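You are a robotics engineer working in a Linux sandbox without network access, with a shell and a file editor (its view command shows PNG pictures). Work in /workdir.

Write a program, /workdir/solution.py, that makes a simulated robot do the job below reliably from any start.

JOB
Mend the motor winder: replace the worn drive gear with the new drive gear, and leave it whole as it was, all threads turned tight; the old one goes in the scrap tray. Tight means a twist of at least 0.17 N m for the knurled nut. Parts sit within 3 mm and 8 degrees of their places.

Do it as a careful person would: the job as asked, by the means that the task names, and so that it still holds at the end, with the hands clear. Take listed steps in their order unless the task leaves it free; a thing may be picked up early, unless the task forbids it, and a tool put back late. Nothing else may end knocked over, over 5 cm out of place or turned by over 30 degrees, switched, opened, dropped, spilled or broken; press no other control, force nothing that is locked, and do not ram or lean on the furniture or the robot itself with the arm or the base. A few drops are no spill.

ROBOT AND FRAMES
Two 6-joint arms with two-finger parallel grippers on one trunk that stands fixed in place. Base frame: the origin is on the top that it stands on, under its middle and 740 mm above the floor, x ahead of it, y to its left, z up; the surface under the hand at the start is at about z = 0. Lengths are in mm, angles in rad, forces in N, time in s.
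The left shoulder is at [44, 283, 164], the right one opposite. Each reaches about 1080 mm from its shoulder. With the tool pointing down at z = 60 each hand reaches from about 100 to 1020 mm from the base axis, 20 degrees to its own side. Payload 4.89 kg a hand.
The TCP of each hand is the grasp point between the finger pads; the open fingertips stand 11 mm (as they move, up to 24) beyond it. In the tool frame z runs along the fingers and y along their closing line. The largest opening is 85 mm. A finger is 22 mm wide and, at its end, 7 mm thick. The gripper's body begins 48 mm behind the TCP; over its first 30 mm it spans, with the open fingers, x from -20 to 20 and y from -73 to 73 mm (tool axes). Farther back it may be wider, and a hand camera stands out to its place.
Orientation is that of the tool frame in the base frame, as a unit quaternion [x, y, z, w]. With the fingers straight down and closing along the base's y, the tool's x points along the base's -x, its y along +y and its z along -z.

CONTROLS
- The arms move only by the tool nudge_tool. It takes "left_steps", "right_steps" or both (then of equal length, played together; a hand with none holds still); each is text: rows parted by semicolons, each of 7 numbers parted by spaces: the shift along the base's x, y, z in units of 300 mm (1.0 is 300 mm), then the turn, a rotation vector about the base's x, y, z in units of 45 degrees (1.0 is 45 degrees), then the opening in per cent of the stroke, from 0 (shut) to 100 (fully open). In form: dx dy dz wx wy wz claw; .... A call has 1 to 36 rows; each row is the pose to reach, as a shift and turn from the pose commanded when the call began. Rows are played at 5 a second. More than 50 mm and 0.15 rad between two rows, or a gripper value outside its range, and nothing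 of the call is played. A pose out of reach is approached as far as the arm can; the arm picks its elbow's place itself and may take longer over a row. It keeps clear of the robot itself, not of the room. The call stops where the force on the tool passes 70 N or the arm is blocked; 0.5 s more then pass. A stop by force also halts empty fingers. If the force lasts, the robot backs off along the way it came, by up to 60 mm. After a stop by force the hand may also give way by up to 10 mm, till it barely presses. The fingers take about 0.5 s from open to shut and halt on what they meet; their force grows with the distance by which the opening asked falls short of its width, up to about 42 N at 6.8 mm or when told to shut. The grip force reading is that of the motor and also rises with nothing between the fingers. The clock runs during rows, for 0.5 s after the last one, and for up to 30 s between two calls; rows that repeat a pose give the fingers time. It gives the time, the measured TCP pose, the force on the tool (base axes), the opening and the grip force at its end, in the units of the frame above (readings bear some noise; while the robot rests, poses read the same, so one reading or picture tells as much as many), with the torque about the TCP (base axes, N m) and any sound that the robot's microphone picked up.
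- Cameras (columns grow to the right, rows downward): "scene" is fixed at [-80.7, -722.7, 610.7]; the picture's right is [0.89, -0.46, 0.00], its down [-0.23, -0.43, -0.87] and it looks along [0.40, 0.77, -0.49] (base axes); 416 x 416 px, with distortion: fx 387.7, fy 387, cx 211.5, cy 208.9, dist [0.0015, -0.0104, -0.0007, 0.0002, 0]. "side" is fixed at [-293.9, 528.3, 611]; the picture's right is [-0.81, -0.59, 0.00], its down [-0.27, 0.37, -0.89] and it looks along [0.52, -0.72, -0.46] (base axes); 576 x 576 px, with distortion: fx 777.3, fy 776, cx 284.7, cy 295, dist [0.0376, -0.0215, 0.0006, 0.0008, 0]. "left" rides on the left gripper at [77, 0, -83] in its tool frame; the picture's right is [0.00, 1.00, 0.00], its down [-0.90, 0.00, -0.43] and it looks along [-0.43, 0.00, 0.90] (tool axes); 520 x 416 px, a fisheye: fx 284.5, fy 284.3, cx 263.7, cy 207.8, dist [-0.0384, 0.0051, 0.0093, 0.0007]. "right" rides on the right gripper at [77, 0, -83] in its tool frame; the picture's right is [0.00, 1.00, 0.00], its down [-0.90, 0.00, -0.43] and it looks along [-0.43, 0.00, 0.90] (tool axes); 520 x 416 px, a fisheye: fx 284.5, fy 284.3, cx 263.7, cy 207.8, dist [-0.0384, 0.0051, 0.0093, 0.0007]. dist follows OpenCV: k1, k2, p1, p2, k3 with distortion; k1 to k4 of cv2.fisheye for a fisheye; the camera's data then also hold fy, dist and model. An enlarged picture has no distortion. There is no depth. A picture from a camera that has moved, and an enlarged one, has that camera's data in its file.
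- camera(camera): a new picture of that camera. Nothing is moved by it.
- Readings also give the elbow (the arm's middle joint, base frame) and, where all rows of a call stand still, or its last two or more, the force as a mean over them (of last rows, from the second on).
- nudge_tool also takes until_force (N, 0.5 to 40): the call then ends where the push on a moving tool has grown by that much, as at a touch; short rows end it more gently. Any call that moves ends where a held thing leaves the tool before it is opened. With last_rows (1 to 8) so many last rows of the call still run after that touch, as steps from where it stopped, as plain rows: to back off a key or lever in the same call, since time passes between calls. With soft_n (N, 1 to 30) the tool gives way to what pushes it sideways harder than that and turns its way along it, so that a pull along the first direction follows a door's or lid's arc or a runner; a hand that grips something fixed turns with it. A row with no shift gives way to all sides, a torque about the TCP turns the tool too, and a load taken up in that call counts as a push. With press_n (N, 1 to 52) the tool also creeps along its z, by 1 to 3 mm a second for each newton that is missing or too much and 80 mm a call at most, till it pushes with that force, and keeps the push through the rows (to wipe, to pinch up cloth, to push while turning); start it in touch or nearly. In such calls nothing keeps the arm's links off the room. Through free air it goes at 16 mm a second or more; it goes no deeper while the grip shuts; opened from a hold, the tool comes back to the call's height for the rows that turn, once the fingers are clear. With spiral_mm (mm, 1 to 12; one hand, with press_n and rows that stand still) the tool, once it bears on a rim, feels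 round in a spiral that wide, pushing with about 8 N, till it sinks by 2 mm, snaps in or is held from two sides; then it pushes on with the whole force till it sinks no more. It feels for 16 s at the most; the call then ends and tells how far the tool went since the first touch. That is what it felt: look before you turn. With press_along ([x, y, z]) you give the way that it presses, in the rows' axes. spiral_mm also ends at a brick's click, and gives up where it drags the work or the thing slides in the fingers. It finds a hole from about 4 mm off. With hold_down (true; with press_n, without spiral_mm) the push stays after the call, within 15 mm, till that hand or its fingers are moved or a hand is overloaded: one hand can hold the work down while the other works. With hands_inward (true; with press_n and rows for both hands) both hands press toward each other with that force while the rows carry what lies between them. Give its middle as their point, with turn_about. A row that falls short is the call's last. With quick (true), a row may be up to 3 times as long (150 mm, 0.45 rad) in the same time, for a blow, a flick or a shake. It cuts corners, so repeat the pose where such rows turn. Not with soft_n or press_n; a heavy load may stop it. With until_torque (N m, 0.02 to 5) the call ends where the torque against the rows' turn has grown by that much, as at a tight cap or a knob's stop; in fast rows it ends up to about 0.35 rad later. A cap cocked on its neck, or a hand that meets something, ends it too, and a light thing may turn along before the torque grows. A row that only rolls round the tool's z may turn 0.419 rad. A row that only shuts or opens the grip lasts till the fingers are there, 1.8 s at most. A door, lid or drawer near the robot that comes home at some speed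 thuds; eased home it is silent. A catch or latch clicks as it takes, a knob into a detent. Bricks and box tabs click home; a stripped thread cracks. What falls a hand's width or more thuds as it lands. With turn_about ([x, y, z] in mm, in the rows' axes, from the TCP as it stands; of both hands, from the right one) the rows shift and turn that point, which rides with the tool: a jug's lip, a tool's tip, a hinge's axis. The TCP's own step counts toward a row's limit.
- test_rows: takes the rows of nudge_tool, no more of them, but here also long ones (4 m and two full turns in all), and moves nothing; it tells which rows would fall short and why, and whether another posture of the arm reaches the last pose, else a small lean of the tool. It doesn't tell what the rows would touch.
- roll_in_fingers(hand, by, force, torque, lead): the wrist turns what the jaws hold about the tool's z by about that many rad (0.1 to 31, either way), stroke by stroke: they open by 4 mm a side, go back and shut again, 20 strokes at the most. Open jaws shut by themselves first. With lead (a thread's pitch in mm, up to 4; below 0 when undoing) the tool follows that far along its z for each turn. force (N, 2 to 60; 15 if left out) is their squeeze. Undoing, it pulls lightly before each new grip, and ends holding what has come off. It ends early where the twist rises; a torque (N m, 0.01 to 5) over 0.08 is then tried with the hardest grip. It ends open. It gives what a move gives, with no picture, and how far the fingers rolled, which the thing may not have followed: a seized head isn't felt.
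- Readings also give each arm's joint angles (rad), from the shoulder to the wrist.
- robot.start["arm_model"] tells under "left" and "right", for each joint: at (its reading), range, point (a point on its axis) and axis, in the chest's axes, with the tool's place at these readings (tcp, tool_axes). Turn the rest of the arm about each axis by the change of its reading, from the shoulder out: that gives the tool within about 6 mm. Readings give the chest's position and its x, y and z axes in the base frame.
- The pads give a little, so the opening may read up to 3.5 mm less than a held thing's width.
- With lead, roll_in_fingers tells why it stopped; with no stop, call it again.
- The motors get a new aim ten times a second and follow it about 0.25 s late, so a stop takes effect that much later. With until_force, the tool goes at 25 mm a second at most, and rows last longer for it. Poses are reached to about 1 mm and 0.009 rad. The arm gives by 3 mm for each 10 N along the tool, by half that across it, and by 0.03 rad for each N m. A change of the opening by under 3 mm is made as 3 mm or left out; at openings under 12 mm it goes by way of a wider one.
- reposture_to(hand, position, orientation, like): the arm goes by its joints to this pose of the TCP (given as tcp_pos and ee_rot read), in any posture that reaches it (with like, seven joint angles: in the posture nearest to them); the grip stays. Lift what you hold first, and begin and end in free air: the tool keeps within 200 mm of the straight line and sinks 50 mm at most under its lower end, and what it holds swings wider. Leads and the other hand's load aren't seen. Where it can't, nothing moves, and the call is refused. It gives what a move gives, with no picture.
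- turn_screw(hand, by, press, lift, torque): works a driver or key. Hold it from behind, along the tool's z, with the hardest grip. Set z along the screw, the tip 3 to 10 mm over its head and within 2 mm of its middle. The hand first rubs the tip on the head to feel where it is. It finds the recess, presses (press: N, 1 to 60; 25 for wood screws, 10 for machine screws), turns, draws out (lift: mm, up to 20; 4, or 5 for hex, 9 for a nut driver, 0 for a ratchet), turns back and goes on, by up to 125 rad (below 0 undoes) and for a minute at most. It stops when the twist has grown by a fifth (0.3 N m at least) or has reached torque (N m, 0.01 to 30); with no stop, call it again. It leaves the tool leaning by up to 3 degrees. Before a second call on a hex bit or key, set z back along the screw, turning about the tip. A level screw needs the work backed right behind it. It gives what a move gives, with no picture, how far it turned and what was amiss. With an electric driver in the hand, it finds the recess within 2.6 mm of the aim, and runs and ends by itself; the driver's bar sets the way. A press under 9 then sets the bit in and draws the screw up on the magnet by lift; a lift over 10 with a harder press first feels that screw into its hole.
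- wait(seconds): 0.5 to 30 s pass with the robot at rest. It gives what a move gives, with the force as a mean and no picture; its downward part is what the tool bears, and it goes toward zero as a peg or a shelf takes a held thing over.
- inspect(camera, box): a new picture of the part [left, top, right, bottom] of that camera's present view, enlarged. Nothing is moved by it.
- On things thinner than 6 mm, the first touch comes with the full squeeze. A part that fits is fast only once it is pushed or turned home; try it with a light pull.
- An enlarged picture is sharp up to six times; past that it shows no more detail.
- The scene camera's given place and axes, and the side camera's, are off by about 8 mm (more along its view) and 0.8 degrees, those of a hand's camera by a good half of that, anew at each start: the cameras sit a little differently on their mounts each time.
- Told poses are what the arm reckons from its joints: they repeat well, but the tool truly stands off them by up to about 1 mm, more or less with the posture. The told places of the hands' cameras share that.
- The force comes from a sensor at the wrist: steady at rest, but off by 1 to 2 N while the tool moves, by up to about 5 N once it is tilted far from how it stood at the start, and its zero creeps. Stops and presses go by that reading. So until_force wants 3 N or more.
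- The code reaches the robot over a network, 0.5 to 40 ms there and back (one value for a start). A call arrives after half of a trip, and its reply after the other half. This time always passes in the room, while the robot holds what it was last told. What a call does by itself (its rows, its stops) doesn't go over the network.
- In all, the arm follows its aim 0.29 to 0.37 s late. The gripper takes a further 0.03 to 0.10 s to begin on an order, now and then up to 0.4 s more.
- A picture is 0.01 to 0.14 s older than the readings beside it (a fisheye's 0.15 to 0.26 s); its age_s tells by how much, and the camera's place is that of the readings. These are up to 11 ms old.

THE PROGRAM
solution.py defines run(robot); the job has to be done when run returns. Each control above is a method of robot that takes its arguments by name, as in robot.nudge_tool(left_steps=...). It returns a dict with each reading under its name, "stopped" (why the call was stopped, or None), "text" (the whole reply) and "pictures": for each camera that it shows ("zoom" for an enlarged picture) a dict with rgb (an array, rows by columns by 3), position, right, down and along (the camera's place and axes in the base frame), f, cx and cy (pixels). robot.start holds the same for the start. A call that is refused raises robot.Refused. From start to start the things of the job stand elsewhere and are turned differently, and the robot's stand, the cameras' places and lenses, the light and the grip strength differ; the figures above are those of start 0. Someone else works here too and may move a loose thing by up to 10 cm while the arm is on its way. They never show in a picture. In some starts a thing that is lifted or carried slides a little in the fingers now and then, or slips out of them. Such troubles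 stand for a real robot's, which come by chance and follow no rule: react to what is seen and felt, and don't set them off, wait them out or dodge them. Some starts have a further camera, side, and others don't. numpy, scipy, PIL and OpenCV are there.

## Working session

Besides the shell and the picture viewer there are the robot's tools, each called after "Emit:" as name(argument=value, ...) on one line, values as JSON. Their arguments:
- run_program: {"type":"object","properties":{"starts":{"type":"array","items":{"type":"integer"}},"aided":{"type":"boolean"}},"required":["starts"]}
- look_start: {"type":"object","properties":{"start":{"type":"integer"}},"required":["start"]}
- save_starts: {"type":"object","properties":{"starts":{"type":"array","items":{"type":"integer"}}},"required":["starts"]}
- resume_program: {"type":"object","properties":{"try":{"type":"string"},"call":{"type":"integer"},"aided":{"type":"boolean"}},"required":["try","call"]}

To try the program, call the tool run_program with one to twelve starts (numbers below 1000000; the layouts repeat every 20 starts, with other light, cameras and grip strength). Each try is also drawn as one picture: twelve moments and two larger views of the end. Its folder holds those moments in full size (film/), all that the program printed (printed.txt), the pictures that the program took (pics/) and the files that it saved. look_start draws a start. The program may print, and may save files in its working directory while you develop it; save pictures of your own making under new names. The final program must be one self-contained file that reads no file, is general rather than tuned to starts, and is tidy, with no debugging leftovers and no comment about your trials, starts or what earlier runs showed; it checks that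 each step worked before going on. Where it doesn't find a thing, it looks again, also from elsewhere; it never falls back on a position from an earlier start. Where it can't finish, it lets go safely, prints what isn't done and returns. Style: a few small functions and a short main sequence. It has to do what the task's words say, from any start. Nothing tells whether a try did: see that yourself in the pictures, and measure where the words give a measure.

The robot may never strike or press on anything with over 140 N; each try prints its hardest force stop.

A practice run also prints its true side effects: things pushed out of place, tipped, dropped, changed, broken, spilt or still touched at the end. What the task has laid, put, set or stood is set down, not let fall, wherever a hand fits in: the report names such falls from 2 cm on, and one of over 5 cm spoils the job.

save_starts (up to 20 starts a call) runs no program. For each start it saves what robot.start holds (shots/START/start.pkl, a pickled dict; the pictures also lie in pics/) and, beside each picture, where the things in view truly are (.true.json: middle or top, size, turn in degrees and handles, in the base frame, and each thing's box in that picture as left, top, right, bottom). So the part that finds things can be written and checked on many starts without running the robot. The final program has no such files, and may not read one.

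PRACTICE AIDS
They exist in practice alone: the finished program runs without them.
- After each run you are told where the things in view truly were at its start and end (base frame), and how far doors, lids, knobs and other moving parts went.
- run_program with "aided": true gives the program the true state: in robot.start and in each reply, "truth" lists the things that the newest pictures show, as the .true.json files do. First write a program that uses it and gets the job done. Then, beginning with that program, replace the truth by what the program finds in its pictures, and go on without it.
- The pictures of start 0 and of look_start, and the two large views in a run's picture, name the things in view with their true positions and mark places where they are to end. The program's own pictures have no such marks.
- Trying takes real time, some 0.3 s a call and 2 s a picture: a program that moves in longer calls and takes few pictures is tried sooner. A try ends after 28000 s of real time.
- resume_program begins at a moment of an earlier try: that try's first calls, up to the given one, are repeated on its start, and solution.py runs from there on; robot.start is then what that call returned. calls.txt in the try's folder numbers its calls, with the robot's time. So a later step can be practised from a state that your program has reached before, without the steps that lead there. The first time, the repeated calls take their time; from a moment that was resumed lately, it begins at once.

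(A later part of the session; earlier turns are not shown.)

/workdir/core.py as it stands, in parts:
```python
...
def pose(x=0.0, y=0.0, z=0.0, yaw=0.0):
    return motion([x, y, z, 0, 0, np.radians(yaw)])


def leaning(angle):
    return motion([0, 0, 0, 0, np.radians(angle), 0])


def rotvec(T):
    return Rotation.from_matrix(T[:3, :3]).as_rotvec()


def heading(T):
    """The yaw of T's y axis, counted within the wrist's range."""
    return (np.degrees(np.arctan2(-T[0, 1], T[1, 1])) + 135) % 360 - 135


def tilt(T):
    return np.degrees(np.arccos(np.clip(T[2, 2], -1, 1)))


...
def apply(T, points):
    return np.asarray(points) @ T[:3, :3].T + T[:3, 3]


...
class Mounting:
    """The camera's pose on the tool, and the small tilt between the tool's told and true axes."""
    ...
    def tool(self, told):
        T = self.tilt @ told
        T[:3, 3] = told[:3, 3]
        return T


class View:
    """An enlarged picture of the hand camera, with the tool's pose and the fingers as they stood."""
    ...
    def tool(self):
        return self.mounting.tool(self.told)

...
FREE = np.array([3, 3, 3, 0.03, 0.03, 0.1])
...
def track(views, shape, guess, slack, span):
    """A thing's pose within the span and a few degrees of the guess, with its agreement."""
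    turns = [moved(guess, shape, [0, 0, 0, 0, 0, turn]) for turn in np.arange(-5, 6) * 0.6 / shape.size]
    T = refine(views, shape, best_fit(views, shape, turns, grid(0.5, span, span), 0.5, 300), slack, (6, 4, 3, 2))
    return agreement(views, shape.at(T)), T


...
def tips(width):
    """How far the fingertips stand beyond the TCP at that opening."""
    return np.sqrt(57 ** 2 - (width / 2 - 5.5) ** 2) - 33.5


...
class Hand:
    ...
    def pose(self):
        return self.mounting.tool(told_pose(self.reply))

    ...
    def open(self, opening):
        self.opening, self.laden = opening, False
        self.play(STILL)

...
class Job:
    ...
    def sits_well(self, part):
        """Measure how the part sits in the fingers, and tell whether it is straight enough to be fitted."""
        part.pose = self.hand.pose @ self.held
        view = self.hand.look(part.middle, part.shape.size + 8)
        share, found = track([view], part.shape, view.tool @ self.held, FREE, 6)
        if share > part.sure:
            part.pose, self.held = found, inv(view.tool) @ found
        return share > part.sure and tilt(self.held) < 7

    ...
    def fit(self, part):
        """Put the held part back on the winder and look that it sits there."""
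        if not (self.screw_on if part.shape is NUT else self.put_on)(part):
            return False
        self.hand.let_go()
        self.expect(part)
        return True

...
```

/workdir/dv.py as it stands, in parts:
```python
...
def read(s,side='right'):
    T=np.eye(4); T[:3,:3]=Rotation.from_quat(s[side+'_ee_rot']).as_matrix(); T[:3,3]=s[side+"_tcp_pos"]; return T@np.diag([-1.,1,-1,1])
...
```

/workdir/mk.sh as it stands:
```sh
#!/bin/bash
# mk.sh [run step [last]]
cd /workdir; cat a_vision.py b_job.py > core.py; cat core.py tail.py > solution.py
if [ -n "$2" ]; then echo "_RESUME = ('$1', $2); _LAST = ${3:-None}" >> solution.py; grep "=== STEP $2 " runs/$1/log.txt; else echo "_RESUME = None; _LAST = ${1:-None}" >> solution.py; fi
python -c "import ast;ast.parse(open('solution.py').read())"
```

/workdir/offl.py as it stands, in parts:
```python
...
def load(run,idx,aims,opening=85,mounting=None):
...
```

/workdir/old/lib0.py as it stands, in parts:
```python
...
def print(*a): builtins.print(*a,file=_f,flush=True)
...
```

```bash
cd /workdir && cat offl.py; cat t_reg.py; for r in runs/035_*; do echo $r $(grep -A1 "sits_well" $r/log.txt | grep FIT | awk '{printf "%s:%s ", $2,$3}'); done; for r in runs/036_* runs/037_*; do echo $r $(wc -l < $r/calls.txt) $(grep -c Trying $r/printed.txt); done
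```

```text
import sys,glob,json,pickle,os,time
from PIL import Image
from core import *
def told_cam(s):
    p=f'shots/{s}/start.pkl'
    if not os.path.exists(p): p=f'shots/{s%20}/start.pkl'
    st=pickle.load(open(p,'rb')); return inv(told_pose(st))@camera_pose(st['pictures']['right'])
def load(run,idx,aims,opening=85,mounting=None):
    s=int(run.split('start')[1]); tc=told_cam(s); mounting=mounting or Mounting(tc,np.eye(4))
    fs=sorted(glob.glob(f'runs/{run}/pics/*_zoom.png')); out=[]
    for i,aim in zip(idx,aims):
        f=fs[i] if isinstance(i,int) else f'runs/{run}/pics/{i}_zoom.png'
        p=json.load(open(f[:-4]+'.json')); p['rgb']=np.array(Image.open(f).convert('RGB'))
        out.append(View(p,np.array(aim,float),camera_pose(p)@inv(tc),opening,mounting))
    return out,mounting,tc
from offl import *
import core
OLD=prism(box(17,82),0,4.7)+prism(box(11.6,11.6,0,20),4.7,18.5)
for z in (0,4.7): OLD+=edge(ring(7.5,0,-22),z)+edge(ring(3.6,0,72,16),z)+edge(ring(3.6,0,-72,16),z)
for run in sys.argv[1:]:
    R=pickle.load(open(f'runs/{run}/rec.pkl','rb')); m=Mounting(*R['mounting']); fs=sorted(glob.glob(f'runs/{run}/pics/*_zoom.png')); out=[]
    for f in R['fits']:
        if f['shape']!='COVER': continue
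        i,v=[(i,v) for i,v in enumerate(R['views']) if v['n']==f['n']][0]
        p=json.load(open(fs[i][:-4]+'.json')); p['rgb']=np.array(Image.open(fs[i]).convert('RGB'))
        V=View(p,v['point'],v['told'],v['opening'],m); a=(FREE,6) if 'sits' in f['who'] else (STANDING,5)
        (q0,T0),(q1,T1)=(track([V],S,f['guess'],*a) for S in (OLD,COVER)); D=inv(T0)@T1
        out.append('%.2f/%.2f d%.2f'%(q0,q1,norm(D[:3,3])+70*norm(rotvec(D))))
    print(run[-3:],' '.join(out))
runs/035_start223 GEAR:0.51 GEAR:0.71 COVER:0.77 NUT:0.76 NUT:0.87 CRANK:0.74
runs/035_start224 GEAR:0.54 GEAR:0.63 COVER:0.73 NUT:0.74 NUT:0.81 CRANK:0.72
runs/035_start225 GEAR:0.53 GEAR:0.66 COVER:0.75 NUT:0.72 NUT:0.83 CRANK:0.74
runs/035_start226 GEAR:0.56 GEAR:0.70 COVER:0.78 NUT:0.80 NUT:0.83 CRANK:0.73
runs/035_start228 GEAR:0.57 GEAR:0.66 COVER:0.81 NUT:0.85 NUT:0.86 CRANK:0.75
runs/035_start232 GEAR:0.56 GEAR:0.68 COVER:0.81 NUT:0.79 NUT:0.83 CRANK:0.77
runs/035_start234 GEAR:0.54 GEAR:0.63 COVER:0.74 NUT:0.86 NUT:0.84 CRANK:0.76
runs/035_start236 GEAR:0.51 GEAR:0.68 COVER:0.72 NUT:0.82 NUT:0.82 CRANK:0.63
runs/035_start241 GEAR:0.57 GEAR:0.69 COVER:0.74 NUT:0.85 NUT:0.82 CRANK:0.73
runs/035_start247 GEAR:0.57 GEAR:0.71 COVER:0.78 NUT:0.79 NUT:0.79 CRANK:0.72
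runs/035_start267 GEAR:0.57 GEAR:0.71 COVER:0.75 NUT:0.80 NUT:0.71 CRANK:0.71
runs/035_start287 GEAR:0.55 GEAR:0.72 COVER:0.77 NUT:0.82 NUT:0.78 CRANK:0.75
runs/036_start300 478 0
runs/036_start302 497 1
runs/036_start305 492 1
runs/036_start306 509 1
runs/036_start307 469 0
runs/036_start309 499 1
runs/036_start310 469 0
runs/036_start311 478 0
runs/036_start312 462 0
runs/036_start314 469 0
runs/036_start315 474 0
runs/036_start327 474 0
runs/037_start301 466 0
runs/037_start303 499 1
runs/037_start304 490 0
runs/037_start308 574 1
runs/037_start313 545 2
runs/037_start316 361 2
runs/037_start317 542 1
runs/037_start318 826 5
runs/037_start319 460 0
runs/037_start332 462 0
runs/037_start334 490 1
runs/037_start347 476 0
```

```bash
cd /workdir && cat > t_lean.py <<'E'
from offl import *
import core
for run in sys.argv[1:]:
    R=pickle.load(open(f'runs/{run}/rec.pkl','rb')); m=Mounting(*R['mounting']); fs=sorted(glob.glob(f'runs/{run}/pics/*_zoom.png')); fs=fs[len(fs)-len(R['views']):]
    for f in R['fits']:
        if 'sits' not in f['who']: continue
        i,v=[(i,v) for i,v in enumerate(R['views']) if v['n']==f['n']][0]
        p=json.load(open(fs[i][:-4]+'.json')); p['rgb']=np.array(Image.open(fs[i]).convert('RGB'))
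        V=View(p,v['point'],v['told'],v['opening'],m); S=getattr(core,f['shape']); held=inv(V.tool)@f['guess']
        out=[]; t=time.time()
        for lean in (0,-2,2,-4,4,-6,6):
            q,T=track([V],S,V.tool@pose(z=-19)@leaning(lean)@pose(z=19)@held,FREE,6)
            H=inv(V.tool)@T; l=np.degrees(rotvec(H@pose(yaw=-heading(H))))
            out.append('%d:%.2f(%.1f %.1f f%.0f)'%(lean,q,l[0],l[1],apply(T,S.points)[:,2].min()))
        tr=[(t_['tilt'],t_['foot_top_z'][0]) for t_ in v['truth'] or [] if 'cover' in t_['name']] if f['shape']=='COVER' else ''
        print(run[-3:],f['n'],f['shape'],'%.2f'%f['q'],' '.join(out),tr,'%.1fs'%(time.time()-t))
E
python3 t_lean.py 040_start316 035_start223 035_start236; sed -n 44,56p runs/040_start316/log.txt | cut -c1-200
```

```text
316 418 COVER 0.43 0:0.43(0.6 0.3 f118) -2:0.43(0.6 0.2 f118) 2:0.64(-0.3 1.9 f113) -4:0.46(2.2 -2.4 f118) 4:0.64(-0.3 1.9 f113) -6:0.42(-3.1 -6.9 f109) 6:0.64(-0.3 1.9 f113) [(2, 113.0)] 0.6s
316 446 COVER 0.40 0:0.40(-0.9 1.1 f117) -2:0.46(-1.3 -1.8 f117) 2:0.67(-0.6 4.0 f110) -4:0.40(-1.4 -2.6 f117) 4:0.35(-0.3 3.4 f112) -6:0.39(0.6 -4.2 f116) 6:0.67(-0.5 4.0 f110) [(4, 109.0)] 0.6s
316 479 COVER 0.36 0:0.36(-0.3 1.3 f116) -2:0.42(-0.9 -1.2 f118) 2:0.36(-0.1 2.3 f114) -4:0.45(-1.0 -2.2 f118) 4:0.65(-0.4 2.9 f112) -6:0.40(-0.2 -7.1 f109) 6:0.65(-0.4 2.9 f112) [(3, 112.0)] 0.6s
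316 512 COVER 0.39 0:0.39(-1.1 0.2 f118) -2:0.42(-1.0 -1.7 f117) 2:0.39(-1.0 0.3 f118) -4:0.45(-0.5 -2.7 f117) 4:0.39(0.3 3.5 f111) -6:0.46(0.4 -4.4 f117) 6:0.66(-0.5 4.3 f108) [(4, 108.0)] 0.5s
316 540 COVER 0.66 0:0.66(-0.4 -0.2 f118) -2:0.66(-0.5 -0.2 f118) 2:0.66(-0.5 -0.2 f118) -4:0.52(-1.3 -2.9 f115) 4:0.66(-0.5 -0.1 f118) -6:0.45(-2.5 -5.6 f112) 6:0.65(-0.4 -0.1 f118) [(0, 118.0)] 0.6s
223 239 GEAR 0.51 0:0.51(-0.3 0.3 f108) -2:0.51(-0.3 0.2 f108) 2:0.42(-0.2 1.7 f107) -4:0.52(-0.2 -0.9 f108) 4:0.24(-0.0 4.9 f104) -6:0.34(-0.0 -3.9 f106) 6:0.30(-0.7 4.7 f105)  0.7s
223 270 GEAR 0.71 0:0.71(0.2 -0.1 f107) -2:0.71(0.2 -0.1 f107) 2:0.70(0.2 -0.1 f107) -4:0.69(0.3 -0.1 f107) 4:0.59(-0.5 0.8 f107) -6:0.32(-0.5 -6.4 f105) 6:0.34(0.0 5.7 f104)  0.7s
223 296 COVER 0.77 0:0.77(0.0 -0.2 f118) -2:0.77(0.0 -0.2 f118) 2:0.78(0.0 -0.1 f118) -4:0.59(0.3 -1.0 f117) 4:0.78(0.0 -0.1 f118) -6:0.57(0.5 -1.7 f117) 6:0.45(0.7 4.7 f113) [] 0.5s
223 322 NUT 0.76 0:0.76(-0.6 -0.4 f123) -2:0.76(-0.6 -0.4 f123) 2:0.76(-0.6 -0.4 f123) -4:0.76(-0.6 -0.4 f123) 4:0.76(-0.6 -0.4 f123) -6:0.76(-0.6 -0.5 f123) 6:0.76(-0.6 -0.4 f123)  0.5s
223 390 NUT 0.87 0:0.87(0.8 -0.4 f123) -2:0.87(0.8 -0.4 f123) 2:0.87(0.8 -0.4 f123) -4:0.87(0.8 -0.4 f123) 4:0.87(0.7 -0.4 f123) -6:0.87(0.7 -0.4 f123) 6:0.86(0.7 -0.3 f123)  0.4s
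223 463 CRANK 0.74 0:0.74(-0.1 -2.0 f124) -2:0.75(-0.1 -2.0 f124) 2:0.65(-0.2 -1.5 f124) -4:0.75(-0.1 -2.0 f124) 4:0.46(-0.3 0.1 f126) -6:0.50(2.8 -3.2 f122) 6:0.33(-0.6 5.8 f125)  0.7s
236 228 GEAR 0.51 0:0.51(0.4 0.0 f107) -2:0.56(0.6 -0.3 f107) 2:0.54(0.6 0.6 f107) -4:0.31(1.0 -3.7 f106) 4:0.46(1.4 0.9 f106) -6:0.27(0.4 -6.1 f106) 6:0.33(1.2 3.9 f106)  0.7s
236 259 GEAR 0.68 0:0.68(-0.2 -0.1 f107) -2:0.68(-0.2 -0.1 f107) 2:0.68(-0.1 -0.0 f107) -4:0.68(-0.2 -0.1 f107) 4:0.33(0.9 3.6 f104) -6:0.68(-0.2 -0.2 f107) 6:0.34(0.9 6.0 f102)  0.7s
236 285 COVER 0.72 0:0.72(0.5 0.2 f119) -2:0.72(0.4 0.2 f119) 2:0.72(0.5 0.2 f119) -4:0.53(0.7 -1.5 f117) 4:0.72(0.5 0.2 f119) -6:0.54(0.7 -1.6 f117) 6:0.37(-0.6 5.0 f113) [] 0.8s
236 311 NUT 0.82 0:0.82(0.9 0.1 f123) -2:0.82(0.9 0.1 f123) 2:0.82(0.9 0.1 f123) -4:0.82(0.9 0.1 f123) 4:0.81(0.9 0.2 f123) -6:0.82(0.9 0.0 f123) 6:0.81(0.9 0.2 f123)  0.6s
236 380 NUT 0.82 0:0.82(0.8 -0.2 f123) -2:0.82(0.8 -0.2 f123) 2:0.82(0.9 -0.2 f123) -4:0.82(0.8 -0.2 f123) 4:0.82(0.9 -0.2 f123) -6:0.82(0.8 -0.2 f123) 6:0.82(0.9 -0.1 f123)  0.4s
236 450 CRANK 0.63 0:0.63(0.5 0.0 f125) -2:0.64(0.5 0.0 f125) 2:0.64(0.5 0.1 f125) -4:0.64(0.6 0.0 f125) 4:0.64(0.6 0.1 f125) -6:0.38(0.7 -9.0 f119) 6:0.30(0.5 6.7 f124)  0.7s
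403 expect.sees.look.look t820 285.6 -242.0 150.2 y1.8 t(-0.2 -0.2) F [0.4, -0.4, 0.0] Tz 0.01 op 36.8   
404 expect.sees.look.look PIC winder co [305, -241, 10] y1.0 t0 f0.0
    FIT COVER 0.86 304.9 -241.4 -0.0 y91.4 t(-0.0 0.0)  from guess 0.3 1.0 -0.0 y-0.0 t(-0.0 -0.0)  in hand 18.7 0.6 -150.3 y89.6 t(0.3 -0.2)
405 take.go_over.choose.reaches TEST every row is in reach
    CHOSE of 16 285.0 -241.9 31.1 y1.4 t(-0.0 -0.0) w 24.1 room 11.8 lean 0
406 take.go_over.travel.go t822 285.6 -242.0 150.1 y1.3 t(-0.2 -0.2) F [0.2, -0.2, -0.1] Tz 0.01 op 36.8   
407 bring.take.approach.feel t826 284.8 -242.0 80.9 y1.3 t(0.2 -0.1) F [0.6, -0.3, 0.1] Tz 0.01 op 36.8 {'until_force': 8}  
408 bring.take.approach.feel t828 285.2 -242.4 53.6 y1.3 t(0.2 0.3) F [0.5, -0.5, 0.2] Tz 0.04 op 36.8 {'until_force': 8}  
409 expect.sees.look.look t829 285.1 -242.4 53.6 y1.3 t(0.2 0.3) F [0.4, -0.4, 0.4] Tz 0.04 op 36.8   
410 expect.sees.look.look PIC winder co [305, -241, 10] y1.0 t0 f0.0
    FIT COVER 0.69 305.2 -241.7 -0.0 y91.4 t(-0.0 0.0)  from guess -0.3 -0.2 0.0 y0.0 t(-0.0 0.0)  in hand 20.4 0.0 -53.5 y90.1 t(-0.3 0.2)
411 bring.take.approach.feel t832 284.7 -242.2 45.0 y1.3 t(-0.2 -0.1) F [0.3, -0.3, -0.1] Tz 0.04 op 36.8 {'until_force': 8}  
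412 bring.take.approach.feel t834 285.3 -242.2 30.8 y1.8 t(-0.2 0.0) F [0.7, -0.5, 0.1] Tz 0.02 op 36.8 {'until_force': 8}  
```

```bash
cd /workdir && python3 - <<'E'
s=open('b_job.py').read()
old='''        share, found = track([view], part.shape, view.tool @ self.held, FREE, 6)
'''
new='''        pads = pose(z=4 - tips(self.grip.width))
        swivels = [view.tool @ pads @ leaning(lean) @ inv(pads) @ self.held for lean in np.arange(-12, 13, 1.5)]
        share, found = max((track([view], part.shape, T, FREE, 6) for T in swivels), key=lambda fit: fit[0])
'''
assert old in s
open('b_job.py','w').write(s.replace(old,new))
E
./mk.sh; cat > t_lean.py <<'E'
from offl import *
import core
for run in sys.argv[1:]:
    R=pickle.load(open(f'runs/{run}/rec.pkl','rb')); m=Mounting(*R['mounting']); fs=sorted(glob.glob(f'runs/{run}/pics/*_zoom.png')); fs=fs[len(fs)-len(R['views']):]; out=[]
    for f in R['fits']:
        if 'sits' not in f['who']: continue
        i,v=[(i,v) for i,v in enumerate(R['views']) if v['n']==f['n']][0]
        p=json.load(open(fs[i][:-4]+'.json')); p['rgb']=np.array(Image.open(fs[i]).convert('RGB'))
        V=View(p,v['point'],v['told'],v['opening'],m); S=getattr(core,f['shape']); held=inv(V.tool)@f['guess']
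        pads=pose(z=4-tips(v['opening']))
        q,T=max((track([V],S,V.tool@pads@leaning(l)@inv(pads)@held,FREE,6) for l in np.arange(-12,13,1.5)),key=lambda f:f[0])
        D=inv(f['T'])@T
        out.append('%s %.2f>%.2f xy%.1f z%.1f t%.1f y%.1f|'%(f['shape'][:2],f['q'],q,norm(D[:2,3]),D[2,3],tilt(D),np.degrees(rotvec(D))[2]))
    print(run[-3:],' '.join(out),flush=True)
E
nproc; (echo 040_start316; ls runs | grep ^035_) | OMP_NUM_THREADS=1 xargs -P 4 -n 1 python3 t_lean.py
```

```text
2
316 CO 0.43>0.64 xy0.4 z-2.0 t1.9 y-0.2| CO 0.40>0.67 xy0.7 z-3.5 t2.9 y0.4| CO 0.36>0.65 xy0.2 z-1.9 t1.5 y0.1| CO 0.39>0.66 xy1.1 z-4.2 t4.1 y0.6| CO 0.66>0.66 xy0.0 z-0.0 t0.0 y0.0|
224 GE 0.54>0.54 xy0.0 z-0.0 t0.0 y-0.0| GE 0.63>0.63 xy0.0 z0.0 t0.0 y0.0| CO 0.73>0.74 xy0.0 z-0.0 t0.0 y0.0| NU 0.74>0.74 xy0.0 z-0.0 t0.0 y0.0| NU 0.81>0.81 xy0.0 z-0.0 t0.0 y0.0| CR 0.72>0.72 xy0.0 z0.0 t0.0 y-0.0|
225 GE 0.53>0.53 xy0.0 z0.0 t0.0 y0.0| GE 0.66>0.66 xy0.0 z0.0 t0.0 y0.0| CO 0.75>0.75 xy0.0 z-0.0 t0.0 y0.0| NU 0.72>0.72 xy0.0 z-0.0 t0.1 y0.0| NU 0.83>0.83 xy0.0 z-0.0 t0.0 y-0.0| CR 0.74>0.74 xy0.0 z-0.0 t0.0 y0.0|
223 GE 0.51>0.51 xy0.5 z-0.1 t1.3 y0.1| GE 0.71>0.71 xy0.0 z-0.0 t0.0 y-0.0| CO 0.77>0.78 xy0.0 z0.0 t0.1 y0.0| NU 0.76>0.77 xy0.0 z-0.0 t0.1 y-0.1| NU 0.87>0.87 xy0.0 z-0.0 t0.0 y-0.0| CR 0.74>0.75 xy0.0 z-0.0 t0.0 y0.0|
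226 GE 0.56>0.56 xy0.0 z-0.0 t0.0 y-0.0| GE 0.70>0.70 xy0.0 z-0.0 t0.0 y-0.0| CO 0.78>0.79 xy0.0 z0.0 t0.0 y0.0| NU 0.80>0.80 xy0.0 z-0.0 t0.1 y-0.0| NU 0.83>0.83 xy0.0 z-0.0 t0.1 y0.0| CR 0.73>0.73 xy0.0 z-0.0 t0.0 y-0.0|
228 GE 0.57>0.58 xy0.2 z0.3 t1.2 y-0.2| GE 0.66>0.68 xy0.1 z-0.0 t1.1 y0.3| CO 0.81>0.81 xy0.0 z0.0 t0.1 y0.0| NU 0.85>0.85 xy0.0 z-0.0 t0.1 y0.0| NU 0.86>0.86 xy0.0 z-0.0 t0.1 y0.0| CR 0.75>0.75 xy0.0 z0.0 t0.0 y0.0|
232 GE 0.56>0.58 xy0.1 z0.0 t0.5 y0.1| GE 0.68>0.68 xy0.0 z0.0 t0.0 y0.0| CO 0.81>0.81 xy0.0 z0.0 t0.1 y0.0| NU 0.79>0.79 xy0.0 z-0.0 t0.0 y-0.0| NU 0.83>0.83 xy0.0 z-0.0 t0.1 y-0.0| CR 0.77>0.77 xy0.0 z-0.0 t0.0 y-0.0|
234 GE 0.54>0.56 xy0.0 z0.1 t0.5 y0.1| GE 0.63>0.64 xy0.0 z0.0 t0.3 y-0.1| CO 0.74>0.74 xy0.0 z-0.0 t0.1 y0.0| NU 0.86>0.86 xy0.0 z0.0 t0.1 y0.0| NU 0.84>0.85 xy0.0 z-0.0 t0.1 y-0.0| CR 0.76>0.77 xy0.0 z0.0 t0.0 y0.0|
236 GE 0.51>0.56 xy0.1 z-0.1 t0.4 y0.1| GE 0.68>0.69 xy0.1 z0.0 t0.1 y0.0| CO 0.72>0.72 xy0.0 z-0.0 t0.0 y0.0| NU 0.82>0.82 xy0.0 z-0.0 t0.0 y-0.0| NU 0.82>0.82 xy0.0 z0.0 t0.0 y-0.0| CR 0.63>0.64 xy0.0 z0.0 t0.0 y-0.0|
241 GE 0.57>0.57 xy0.0 z0.0 t0.4 y-0.1| GE 0.69>0.69 xy0.0 z0.0 t0.0 y0.0| CO 0.74>0.75 xy0.0 z0.0 t0.0 y0.0| NU 0.85>0.85 xy0.0 z-0.0 t0.0 y0.0| NU 0.82>0.82 xy0.0 z-0.0 t0.1 y0.0| CR 0.73>0.73 xy0.0 z0.0 t0.0 y0.0|
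247 GE 0.57>0.57 xy0.0 z-0.0 t0.0 y0.0| GE 0.71>0.71 xy0.0 z0.0 t0.0 y-0.0| CO 0.78>0.78 xy0.0 z-0.0 t0.0 y-0.0| NU 0.79>0.79 xy0.0 z-0.0 t0.1 y-0.0| NU 0.79>0.79 xy0.0 z-0.0 t0.1 y-0.0| CR 0.72>0.73 xy0.0 z-0.0 t0.0 y0.0|
267 GE 0.57>0.57 xy0.0 z0.0 t0.0 y-0.0| GE 0.71>0.71 xy0.0 z-0.0 t0.0 y0.0| CO 0.75>0.75 xy0.0 z-0.0 t0.0 y-0.0| NU 0.80>0.81 xy0.0 z-0.0 t0.1 y-0.2| NU 0.71>0.71 xy0.0 z0.0 t0.0 y-0.0| CR 0.71>0.71 xy0.0 z0.0 t0.0 y-0.0|
287 GE 0.55>0.56 xy0.1 z-0.0 t0.2 y-0.0| GE 0.72>0.72 xy0.0 z0.0 t0.0 y-0.0| CO 0.77>0.77 xy0.0 z0.0 t0.0 y0.0| NU 0.82>0.82 xy0.0 z-0.0 t0.1 y0.0| NU 0.78>0.79 xy0.0 z-0.0 t0.0 y-30.0| CR 0.75>0.75 xy0.0 z-0.0 t0.0 y0.0|
```

```bash
cd /workdir && ./mk.sh && cp core.py solution.py && cp core.py old/final_v4.py && awk 'length>120' solution.py; tail -3 solution.py
```

```text
        job.withdraw()
    except (Trouble, robot.Refused) as trouble:
        print(f"The hand could not be drawn back: {trouble}.")
```

Emit:
run_program(starts=[416,418,401,403,404,407,408,409,413,414,417,419])

```text
start 416: the program ran to its end; ended at 775 s after 471 calls; force stops 0; side effects: none; picture: runs/041_start416/film.png
truly, at the start (base frame, mm): double gear middle [202.0, -30.0, 56.0], turned -90.0 degrees; new drive gear middle [107.0, -25.0, 22.0], turned 79.0 degrees; winder cover middle [202.0, -40.0, 76.0], turned -90.0 degrees; winder crank middle [197.0, -62.0, 104.0], turned 180.0 degrees; knurled nut middle [202.0, 32.0, 77.0], turned -90.0 degrees; knurled nut middle [202.0, -112.0, 77.0], turned -90.0 degrees; worn drive gear middle [202.0, -62.0, 77.0], turned -90.0 degrees; scrap tray top [160.0, 123.0, 4.0], turned -93.0 degrees; winder leaflet middle [485.0, 13.0, 133.0], turned -92.0 degrees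; clamp bar middle [407.0, -365.0, 16.0], turned 0.0 degrees; clamp bar middle [357.0, -365.0, 16.0], turned 0.0 degrees
truly, at the end (base frame, mm): double gear middle [202.0, -30.0, 56.0], turned -90.0 degrees; new drive gear middle [202.0, -62.0, 77.0], turned 0.0 degrees; winder cover middle [202.0, -40.0, 75.0], turned -90.0 degrees; winder crank middle [198.0, -62.0, 104.0], turned 180.0 degrees; knurled nut middle [202.0, 32.0, 77.0], turned -98.0 degrees; knurled nut middle [202.0, -112.0, 77.0], turned 149.0 degrees; worn drive gear middle [160.0, 123.0, 26.0], turned -91.0 degrees; scrap tray top [160.0, 123.0, 4.0], turned -93.0 degrees; winding hook middle [202.0, 2.0, 38.0], turned to 0.0 degrees (shut 0.0, open 360.0); winder leaflet middle [485.0, 13.0, 133.0], turned -92.0 degrees; scrap tray middle [160.0, 123.0, 15.0], turned -93.0 degrees
truly, parts that move: winding hook turns from 0 (shut) to 360 (open) degrees: 0 at the start, 0 to 0 on the way, 0 at the end
The winder is mended and the worn gear is in the scrap tray.

start 418: the program ran to its end; ended at 770 s after 478 calls; force stops 0; side effects: none; picture: runs/041_start418/film.png
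truly, at the start (base frame, mm): double gear middle [252.0, 120.0, 56.0], turned -90.0 degrees; new drive gear middle [115.0, 149.0, 22.0], turned -73.0 degrees; winder cover middle [252.0, 110.0, 76.0], turned -90.0 degrees; winder crank middle [247.0, 88.0, 104.0], turned 180.0 degrees; knurled nut middle [252.0, 182.0, 77.0], turned -90.0 degrees; knurled nut middle [252.0, 38.0, 77.0], turned -90.0 degrees; worn drive gear middle [252.0, 88.0, 77.0], turned -90.0 degrees; scrap tray top [224.0, 267.0, 4.0], turned -85.0 degrees; winder leaflet middle [499.0, 164.0, 133.0], turned -80.0 degrees; clamp bar middle [457.0, -215.0, 16.0], turned 0.0 degrees; clamp bar middle [407.0, -215.0, 16.0], turned 0.0 degrees; winding hook middle [252.0, 152.0, 38.0], turned to 0.0 degrees (shut 0.0, open 360.0)
truly, at the end (base frame, mm): double gear middle [252.0, 120.0, 56.0], turned -90.0 degrees; new drive gear middle [252.0, 88.0, 77.0], turned -90.0 degrees; winder cover middle [252.0, 110.0, 75.0], turned -90.0 degrees; winder crank middle [247.0, 88.0, 104.0], turned -180.0 degrees; knurled nut middle [252.0, 182.0, 77.0], turned 114.0 degrees; knurled nut middle [252.0, 38.0, 77.0], turned 147.0 degrees; worn drive gear middle [224.0, 267.0, 26.0], turned -135.0 degrees; scrap tray top [224.0, 267.0, 4.0], turned -85.0 degrees; winder leaflet middle [499.0, 164.0, 133.0], turned -80.0 degrees; wing rib middle [292.0, -178.0, 18.0], turned -90.0 degrees; root rib middle [292.0, -205.0, 18.0], turned -90.0 degrees
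truly, parts that move: winding hook turns from 0 (shut) to 360 (open) degrees: 0 at the start, 0 to 0 on the way, 0 at the end
The winder is mended and the worn gear is in the scrap tray.

start 401: the program ran to its end; ended at 864 s after 513 calls; force stops 0; side effects: none; picture: runs/041_start401/film.png
truly, at the start (base frame, mm): double gear middle [202.0, -30.0, 56.0], turned -90.0 degrees; new drive gear middle [231.0, -249.0, 22.0], turned 123.0 degrees; winder cover middle [202.0, -40.0, 76.0], turned -90.0 degrees; winder crank middle [197.0, -62.0, 104.0], turned 180.0 degrees; knurled nut middle [202.0, 32.0, 77.0], turned -90.0 degrees; knurled nut middle [202.0, -112.0, 77.0], turned -90.0 degrees; worn drive gear middle [202.0, -62.0, 77.0], turned -90.0 degrees; scrap tray top [125.0, 157.0, 4.0], turned -69.0 degrees; winder leaflet middle [465.0, 26.0, 133.0], turned -94.0 degrees; clamp bar middle [407.0, -365.0, 16.0], turned 0.0 degrees; clamp bar middle [357.0, -365.0, 16.0], turned 0.0 degrees
truly, at the end (base frame, mm): double gear middle [202.0, -30.0, 56.0], turned -88.0 degrees; new drive gear middle [202.0, -62.0, 77.0], turned 90.0 degrees; winder cover middle [202.0, -40.0, 75.0], turned -90.0 degrees; winder crank middle [198.0, -62.0, 104.0], turned 180.0 degrees; knurled nut middle [202.0, 32.0, 77.0], turned 175.0 degrees; knurled nut middle [202.0, -112.0, 77.0], turned -120.0 degrees; worn drive gear middle [125.0, 157.0, 26.0], turned -51.0 degrees; scrap tray top [125.0, 157.0, 4.0], turned -69.0 degrees; winding hook middle [202.0, 2.0, 38.0], turned to -2.1 degrees (shut 0.0, open 360.0); winder leaflet middle [465.0, 26.0, 133.0], turned -94.0 degrees; scrap tray middle [125.0, 157.0, 15.0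], turned -69.0 degrees
truly, parts that move: winding hook turns from 0 (shut) to 360 (open) degrees: 0 at the start, -2.1 to 0 on the way, -2.1 at the end
Trying again: the right nut is not where it should be.
The winder is mended and the worn gear is in the scrap tray.

start 403: the program ran to its end; ended at 918 s after 534 calls; force stops 0; side effects: none; picture: runs/041_start403/film.png
truly, at the start (base frame, mm): double gear middle [252.0, 20.0, 56.0], turned -90.0 degrees; new drive gear middle [216.0, -168.0, 22.0], turned -17.0 degrees; winder cover middle [252.0, 10.0, 76.0], turned -90.0 degrees; winder crank middle [247.0, -12.0, 104.0], turned 180.0 degrees; knurled nut middle [252.0, 82.0, 77.0], turned -90.0 degrees; knurled nut middle [252.0, -62.0, 77.0], turned -90.0 degrees; worn drive gear middle [252.0, -12.0, 77.0], turned -90.0 degrees; scrap tray top [369.0, 87.0, 4.0], turned 143.0 degrees; winder leaflet middle [584.0, 12.0, 133.0], turned -93.0 degrees; clamp bar middle [457.0, -315.0, 16.0], turned 0.0 degrees; clamp bar middle [407.0, -315.0, 16.0], turned 0.0 degrees; wing rib middle [292.0, -278.0, 18.0], turned -90.0 degrees; winding hook middle [252.0, 52.0, 38.0], turned to 0.0 degrees (shut 0.0, open 360.0); scrap tray middle [369.0, 87.0, 15.0], turned 143.0 degrees; root rib middle [292.0, -305.0, 18.0], turned -90.0 degrees
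truly, at the end (base frame, mm): double gear middle [252.0, 20.0, 56.0], turned -90.0 degrees; new drive gear middle [252.0, -12.0, 77.0], turned 0.0 degrees; winder cover middle [252.0, 10.0, 75.0], turned -90.0 degrees; winder crank middle [247.0, -12.0, 104.0], turned -180.0 degrees; knurled nut middle [252.0, 82.0, 77.0], turned -169.0 degrees; knurled nut middle [252.0, -62.0, 77.0], turned 120.0 degrees; worn drive gear middle [369.0, 87.0, 26.0], turned -90.0 degrees; scrap tray top [369.0, 87.0, 4.0], turned 143.0 degrees; winding hook middle [252.0, 52.0, 38.0], turned to 0.0 degrees (shut 0.0, open 360.0); scrap tray middle [369.0, 87.0, 15.0], turned 143.0 degrees; winder leaflet middle [584.0, 12.0, 133.0], turned -93.0 degrees
truly, parts that move: winding hook turns from 0 (shut) to 360 (open) degrees: 0 at the start, 0 to 0 on the way, 0 at the end
Trying again: the cover is not where it should be.
The winder is mended and the worn gear is in the scrap tray.

start 404: the program ran to its end; ended at 754 s after 468 calls; force stops 0; side effects: none; picture: runs/041_start404/film.png
truly, at the start (base frame, mm): double gear middle [252.0, 70.0, 56.0], turned -90.0 degrees; new drive gear middle [362.0, 8.0, 22.0], turned 39.0 degrees; winder cover middle [252.0, 60.0, 76.0], turned -90.0 degrees; winder crank middle [247.0, 38.0, 104.0], turned 180.0 degrees; knurled nut middle [252.0, 132.0, 77.0], turned -90.0 degrees; knurled nut middle [252.0, -12.0, 77.0], turned -90.0 degrees; worn drive gear middle [252.0, 38.0, 77.0], turned -90.0 degrees; scrap tray top [290.0, 279.0, 4.0], turned -155.0 degrees; winder leaflet middle [581.0, 66.0, 133.0], turned -87.0 degrees; scrap tray middle [290.0, 279.0, 15.0], turned -155.0 degrees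; wing rib middle [292.0, -228.0, 18.0], turned -90.0 degrees; clamp bar middle [407.0, -265.0, 16.0], turned 0.0 degrees; root rib middle [292.0, -255.0, 18.0], turned -90.0 degrees; clamp bar middle [457.0, -265.0, 16.0], turned 0.0 degrees
truly, at the end (base frame, mm): double gear middle [252.0, 70.0, 56.0], turned -90.0 degrees; new drive gear middle [252.0, 38.0, 77.0], turned 90.0 degrees; winder cover middle [252.0, 60.0, 75.0], turned -90.0 degrees; winder crank middle [247.0, 38.0, 104.0], turned 180.0 degrees; knurled nut middle [252.0, 132.0, 77.0], turned 144.0 degrees; knurled nut middle [252.0, -12.0, 77.0], turned 155.0 degrees; worn drive gear middle [292.0, 281.0, 26.0], turned -91.0 degrees; scrap tray top [290.0, 279.0, 4.0], turned -155.0 degrees; winder leaflet middle [581.0, 66.0, 133.0], turned -87.0 degrees
truly, parts that move: winding hook turns from 0 (shut) to 360 (open) degrees: 0 at the start, 0 to 0 on the way, 0 at the end
The winder is mended and the worn gear is in the scrap tray.

start 407: the program ran to its end; ended at 755 s after 471 calls; force stops 0; side effects: none; picture: runs/041_start407/film.png
truly, at the start (base frame, mm): double gear middle [202.0, -30.0, 56.0], turned -90.0 degrees; new drive gear middle [266.0, -208.0, 22.0], turned -35.0 degrees; winder cover middle [202.0, -40.0, 76.0], turned -90.0 degrees; winder crank middle [197.0, -62.0, 104.0], turned 180.0 degrees; knurled nut middle [202.0, 32.0, 77.0], turned -90.0 degrees; knurled nut middle [202.0, -112.0, 77.0], turned -90.0 degrees; worn drive gear middle [202.0, -62.0, 77.0], turned -90.0 degrees; scrap tray top [251.0, 132.0, 4.0], turned -106.0 degrees; clamp bar middle [407.0, -365.0, 16.0], turned 0.0 degrees; winder leaflet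 middle [427.0, 55.0, 133.0], turned -90.0 degrees; clamp bar middle [357.0, -365.0, 16.0], turned 0.0 degrees; wing rib middle [242.0, -328.0, 18.0], turned -90.0 degrees; root rib middle [242.0, -355.0, 18.0], turned -90.0 degrees; wing rib middle [242.0, -382.0, 18.0], turned -90.0 degrees
truly, at the end (base frame, mm): double gear middle [202.0, -30.0, 56.0], turned -90.0 degrees; new drive gear middle [202.0, -62.0, 77.0], turned -90.0 degrees; winder cover middle [202.0, -40.0, 75.0], turned -90.0 degrees; winder crank middle [198.0, -62.0, 104.0], turned 180.0 degrees; knurled nut middle [202.0, 32.0, 77.0], turned -37.0 degrees; knurled nut middle [202.0, -112.0, 77.0], turned 143.0 degrees; worn drive gear middle [251.0, 132.0, 26.0], turned -90.0 degrees; scrap tray top [251.0, 132.0, 4.0], turned -106.0 degrees; winder leaflet middle [427.0, 55.0, 133.0], turned -90.0 degrees; scrap tray middle [251.0, 132.0, 15.0], turned -106.0 degrees
truly, parts that move: winding hook turns from 0 (shut) to 360 (open) degrees: 0 at the start, 0 to 0 on the way, 0 at the end
The winder is mended and the worn gear is in the scrap tray.

start 408: the program ran to its end; ended at 816 s after 501 calls; force stops 0; side effects: none; picture: runs/041_start408/film.png
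truly, at the start (base frame, mm): double gear middle [202.0, -30.0, 56.0], turned -90.0 degrees; new drive gear middle [176.0, -184.0, 22.0], turned 102.0 degrees; winder cover middle [202.0, -40.0, 76.0], turned -90.0 degrees; winder crank middle [197.0, -62.0, 104.0], turned 180.0 degrees; knurled nut middle [202.0, 32.0, 77.0], turned -90.0 degrees; knurled nut middle [202.0, -112.0, 77.0], turned -90.0 degrees; worn drive gear middle [202.0, -62.0, 77.0], turned -90.0 degrees; scrap tray top [251.0, 173.0, 4.0], turned -129.0 degrees; winder leaflet middle [507.0, 53.0, 133.0], turned -88.0 degrees; clamp bar middle [407.0, -365.0, 16.0], turned 0.0 degrees; clamp bar middle [357.0, -365.0, 16.0], turned 0.0 degrees; wing rib middle [242.0, -328.0, 18.0], turned -90.0 degrees
truly, at the end (base frame, mm): double gear middle [202.0, -30.0, 56.0], turned -90.0 degrees; new drive gear middle [202.0, -62.0, 77.0], turned 180.0 degrees; winder cover middle [202.0, -40.0, 75.0], turned -90.0 degrees; winder crank middle [197.0, -62.0, 104.0], turned 180.0 degrees; knurled nut middle [202.0, 32.0, 77.0], turned 110.0 degrees; knurled nut middle [202.0, -112.0, 77.0], turned 108.0 degrees; worn drive gear middle [251.0, 173.0, 26.0], turned -98.0 degrees; scrap tray top [251.0, 173.0, 4.0], turned -129.0 degrees; winder leaflet middle [507.0, 53.0, 133.0], turned -88.0 degrees; scrap tray middle [251.0, 173.0, 15.0], turned -129.0 degrees
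truly, parts that move: winding hook turns from 0 (shut) to 360 (open) degrees: 0 at the start, 0 to 0 on the way, 0 at the end
The winder is mended and the worn gear is in the scrap tray.

start 409: the program ran to its end; ended at 793 s after 506 calls; force stops 0; side effects: none; picture: runs/041_start409/film.png
truly, at the start (base frame, mm): double gear middle [202.0, -30.0, 56.0], turned -90.0 degrees; new drive gear middle [346.0, 60.0, 22.0], turned -152.0 degrees; winder cover middle [202.0, -40.0, 76.0], turned -90.0 degrees; winder crank middle [197.0, -62.0, 104.0], turned 180.0 degrees; knurled nut middle [202.0, 32.0, 77.0], turned -90.0 degrees; knurled nut middle [202.0, -112.0, 77.0], turned -90.0 degrees; worn drive gear middle [202.0, -62.0, 77.0], turned -90.0 degrees; scrap tray top [210.0, 157.0, 4.0], turned -38.0 degrees; winder leaflet middle [527.0, 38.0, 133.0], turned -87.0 degrees; clamp bar middle [407.0, -365.0, 16.0], turned 0.0 degrees; clamp bar middle [357.0, -365.0, 16.0], turned 0.0 degrees
truly, at the end (base frame, mm): double gear middle [202.0, -30.0, 56.0], turned -90.0 degrees; new drive gear middle [202.0, -62.0, 77.0], turned 180.0 degrees; winder cover middle [202.0, -40.0, 75.0], turned -90.0 degrees; winder crank middle [198.0, -62.0, 104.0], turned 180.0 degrees; knurled nut middle [202.0, 32.0, 77.0], turned 115.0 degrees; knurled nut middle [202.0, -112.0, 77.0], turned -153.0 degrees; worn drive gear middle [210.0, 157.0, 26.0], turned -90.0 degrees; scrap tray top [210.0, 157.0, 4.0], turned -38.0 degrees; winding hook middle [202.0, 2.0, 38.0], turned to 0.0 degrees (shut 0.0, open 360.0); winder leaflet middle [527.0, 38.0, 133.0], turned -87.0 degrees; scrap tray middle [210.0, 157.0, 15.0],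 turned -38.0 degrees
truly, parts that move: winding hook turns from 0 (shut) to 360 (open) degrees: 0 at the start, 0 to 0 on the way, 0 at the end
Trying again: the part slipped out of the fingers.
The winder is mended and the worn gear is in the scrap tray.

start 413: the program ran to its end; ended at 734 s after 467 calls; force stops 0; side effects: none; picture: runs/041_start413/film.png
truly, at the start (base frame, mm): double gear middle [252.0, 70.0, 56.0], turned -90.0 degrees; new drive gear middle [355.0, 223.0, 22.0], turned -169.0 degrees; winder cover middle [252.0, 60.0, 76.0], turned -90.0 degrees; winder crank middle [247.0, 38.0, 104.0], turned 180.0 degrees; knurled nut middle [252.0, 132.0, 77.0], turned -90.0 degrees; knurled nut middle [252.0, -12.0, 77.0], turned -90.0 degrees; worn drive gear middle [252.0, 38.0, 77.0], turned -90.0 degrees; scrap tray top [154.0, 146.0, 4.0], turned -102.0 degrees; winder leaflet middle [537.0, 68.0, 133.0], turned -89.0 degrees; clamp bar middle [457.0, -265.0, 16.0], turned 0.0 degrees; clamp bar middle [407.0, -265.0, 16.0], turned 0.0 degrees
truly, at the end (base frame, mm): double gear middle [252.0, 70.0, 56.0], turned -90.0 degrees; new drive gear middle [252.0, 38.0, 77.0], turned 180.0 degrees; winder cover middle [252.0, 60.0, 75.0], turned -90.0 degrees; winder crank middle [248.0, 38.0, 104.0], turned -180.0 degrees; knurled nut middle [252.0, 132.0, 77.0], turned 117.0 degrees; knurled nut middle [252.0, -12.0, 77.0], turned 139.0 degrees; worn drive gear middle [153.0, 146.0, 26.0], turned -90.0 degrees; scrap tray top [154.0, 146.0, 4.0], turned -102.0 degrees; winder leaflet middle [537.0, 68.0, 133.0], turned -89.0 degrees; scrap tray middle [154.0, 146.0, 15.0], turned -102.0 degrees
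truly, parts that move: winding hook turns from 0 (shut) to 360 (open) degrees: 0 at the start, 0 to 0 on the way, 0 at the end
The winder is mended and the worn gear is in the scrap tray.

start 414: the program ran to its end; ended at 758 s after 468 calls; force stops 0; side effects: none; picture: runs/041_start414/film.png
truly, at the start (base frame, mm): double gear middle [202.0, -30.0, 56.0], turned -90.0 degrees; new drive gear middle [302.0, 54.0, 22.0], turned 56.0 degrees; winder cover middle [202.0, -40.0, 76.0], turned -90.0 degrees; winder crank middle [197.0, -62.0, 104.0], turned 180.0 degrees; knurled nut middle [202.0, 32.0, 77.0], turned -90.0 degrees; knurled nut middle [202.0, -112.0, 77.0], turned -90.0 degrees; worn drive gear middle [202.0, -62.0, 77.0], turned -90.0 degrees; scrap tray top [254.0, 181.0, 4.0], turned -69.0 degrees; winder leaflet middle [477.0, -29.0, 133.0], turned -96.0 degrees; clamp bar middle [407.0, -365.0, 16.0], turned 0.0 degrees; scrap tray middle [254.0, 181.0, 15.0], turned -69.0 degrees; clamp bar middle [357.0, -365.0, 16.0], turned 0.0 degrees
truly, at the end (base frame, mm): double gear middle [202.0, -30.0, 56.0], turned -90.0 degrees; new drive gear middle [202.0, -62.0, 77.0], turned 90.0 degrees; winder cover middle [202.0, -39.0, 75.0], turned -90.0 degrees; winder crank middle [197.0, -62.0, 104.0], turned 180.0 degrees; knurled nut middle [202.0, 32.0, 77.0], turned 152.0 degrees; knurled nut middle [202.0, -112.0, 77.0], turned 151.0 degrees; worn drive gear middle [254.0, 182.0, 26.0], turned -90.0 degrees; scrap tray top [254.0, 181.0, 4.0], turned -69.0 degrees; winder leaflet middle [477.0, -29.0, 133.0], turned -96.0 degrees; scrap tray middle [254.0, 181.0, 15.0], turned -69.0 degrees
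truly, parts that move: winding hook turns from 0 (shut) to 360 (open) degrees: 0 at the start, 0 to 0 on the way, 0 at the end
The winder is mended and the worn gear is in the scrap tray.

start 417: the program ran to its end; ended at 896 s after 537 calls; force stops 0; side effects: none; picture: runs/041_start417/film.png
truly, at the start (base frame, mm): double gear middle [202.0, -30.0, 56.0], turned -90.0 degrees; new drive gear middle [118.0, -240.0, 22.0], turned 73.0 degrees; winder cover middle [202.0, -40.0, 76.0], turned -90.0 degrees; winder crank middle [197.0, -62.0, 104.0], turned 180.0 degrees; knurled nut middle [202.0, 32.0, 77.0], turned -90.0 degrees; knurled nut middle [202.0, -112.0, 77.0], turned -90.0 degrees; worn drive gear middle [202.0, -62.0, 77.0], turned -90.0 degrees; scrap tray top [167.0, 181.0, 4.0], turned -105.0 degrees; winder leaflet middle [537.0, -99.0, 133.0], turned -91.0 degrees; clamp bar middle [407.0, -365.0, 16.0], turned 0.0 degrees; clamp bar middle [357.0, -365.0, 16.0], turned 0.0 degrees
truly, at the end (base frame, mm): double gear middle [202.0, -30.0, 56.0], turned -90.0 degrees; new drive gear middle [202.0, -62.0, 77.0], turned 90.0 degrees; winder cover middle [202.0, -40.0, 75.0], turned -90.0 degrees; winder crank middle [198.0, -62.0, 104.0], turned 180.0 degrees; knurled nut middle [202.0, 32.0, 77.0], turned 117.0 degrees; knurled nut middle [202.0, -112.0, 77.0], turned -149.0 degrees; worn drive gear middle [167.0, 180.0, 26.0], turned -45.0 degrees; scrap tray top [167.0, 181.0, 4.0], turned -105.0 degrees; winding hook middle [202.0, 2.0, 38.0], turned to 0.0 degrees (shut 0.0, open 360.0); winder leaflet middle [537.0, -99.0, 133.0], turned -91.0 degrees; scrap tray middle [167.0, 181.0, 15.0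], turned -105.0 degrees
truly, parts that move: winding hook turns from 0 (shut) to 360 (open) degrees: 0 at the start, 0 to 0 on the way, 0 at the end
Trying again: the crank is not where it should be.
The winder is mended and the worn gear is in the scrap tray.

start 419: the program ran to its end; ended at 798 s after 513 calls; force stops 0; side effects: none; picture: runs/041_start419/film.png
truly, at the start (base frame, mm): double gear middle [252.0, 20.0, 56.0], turned -90.0 degrees; new drive gear middle [233.0, 174.0, 22.0], turned -91.0 degrees; winder cover middle [252.0, 10.0, 76.0], turned -90.0 degrees; winder crank middle [247.0, -12.0, 104.0], turned 180.0 degrees; knurled nut middle [252.0, 82.0, 77.0], turned -90.0 degrees; knurled nut middle [252.0, -62.0, 77.0], turned -90.0 degrees; worn drive gear middle [252.0, -12.0, 77.0], turned -90.0 degrees; scrap tray top [355.0, -121.0, 4.0], turned -21.0 degrees; winder leaflet middle [564.0, 76.0, 133.0], turned -90.0 degrees; clamp bar middle [457.0, -315.0, 16.0], turned 0.0 degrees; clamp bar middle [407.0, -315.0, 16.0], turned 0.0 degrees; scrap tray middle [355.0, -121.0, 15.0], turned -21.0 degrees; wing rib middle [292.0, -278.0, 18.0], turned -90.0 degrees
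truly, at the end (base frame, mm): double gear middle [252.0, 20.0, 56.0], turned -90.0 degrees; new drive gear middle [252.0, -12.0, 77.0], turned -90.0 degrees; winder cover middle [252.0, 10.0, 75.0], turned -90.0 degrees; winder crank middle [247.0, -12.0, 104.0], turned -180.0 degrees; knurled nut middle [252.0, 82.0, 77.0], turned 172.0 degrees; knurled nut middle [252.0, -62.0, 77.0], turned 147.0 degrees; worn drive gear middle [355.0, -121.0, 26.0], turned -89.0 degrees; scrap tray top [355.0, -121.0, 4.0], turned -21.0 degrees; scrap tray middle [355.0, -121.0, 15.0], turned -21.0 degrees; winder leaflet middle [564.0, 76.0, 133.0], turned -90.0 degrees
truly, parts that move: winding hook turns from 0 (shut) to 360 (open) degrees: 0 at the start, 0 to 0 on the way, 0 at the end
Trying again: the cover is not where it should be.
The winder is mended and the worn gear is in the scrap tray.
```

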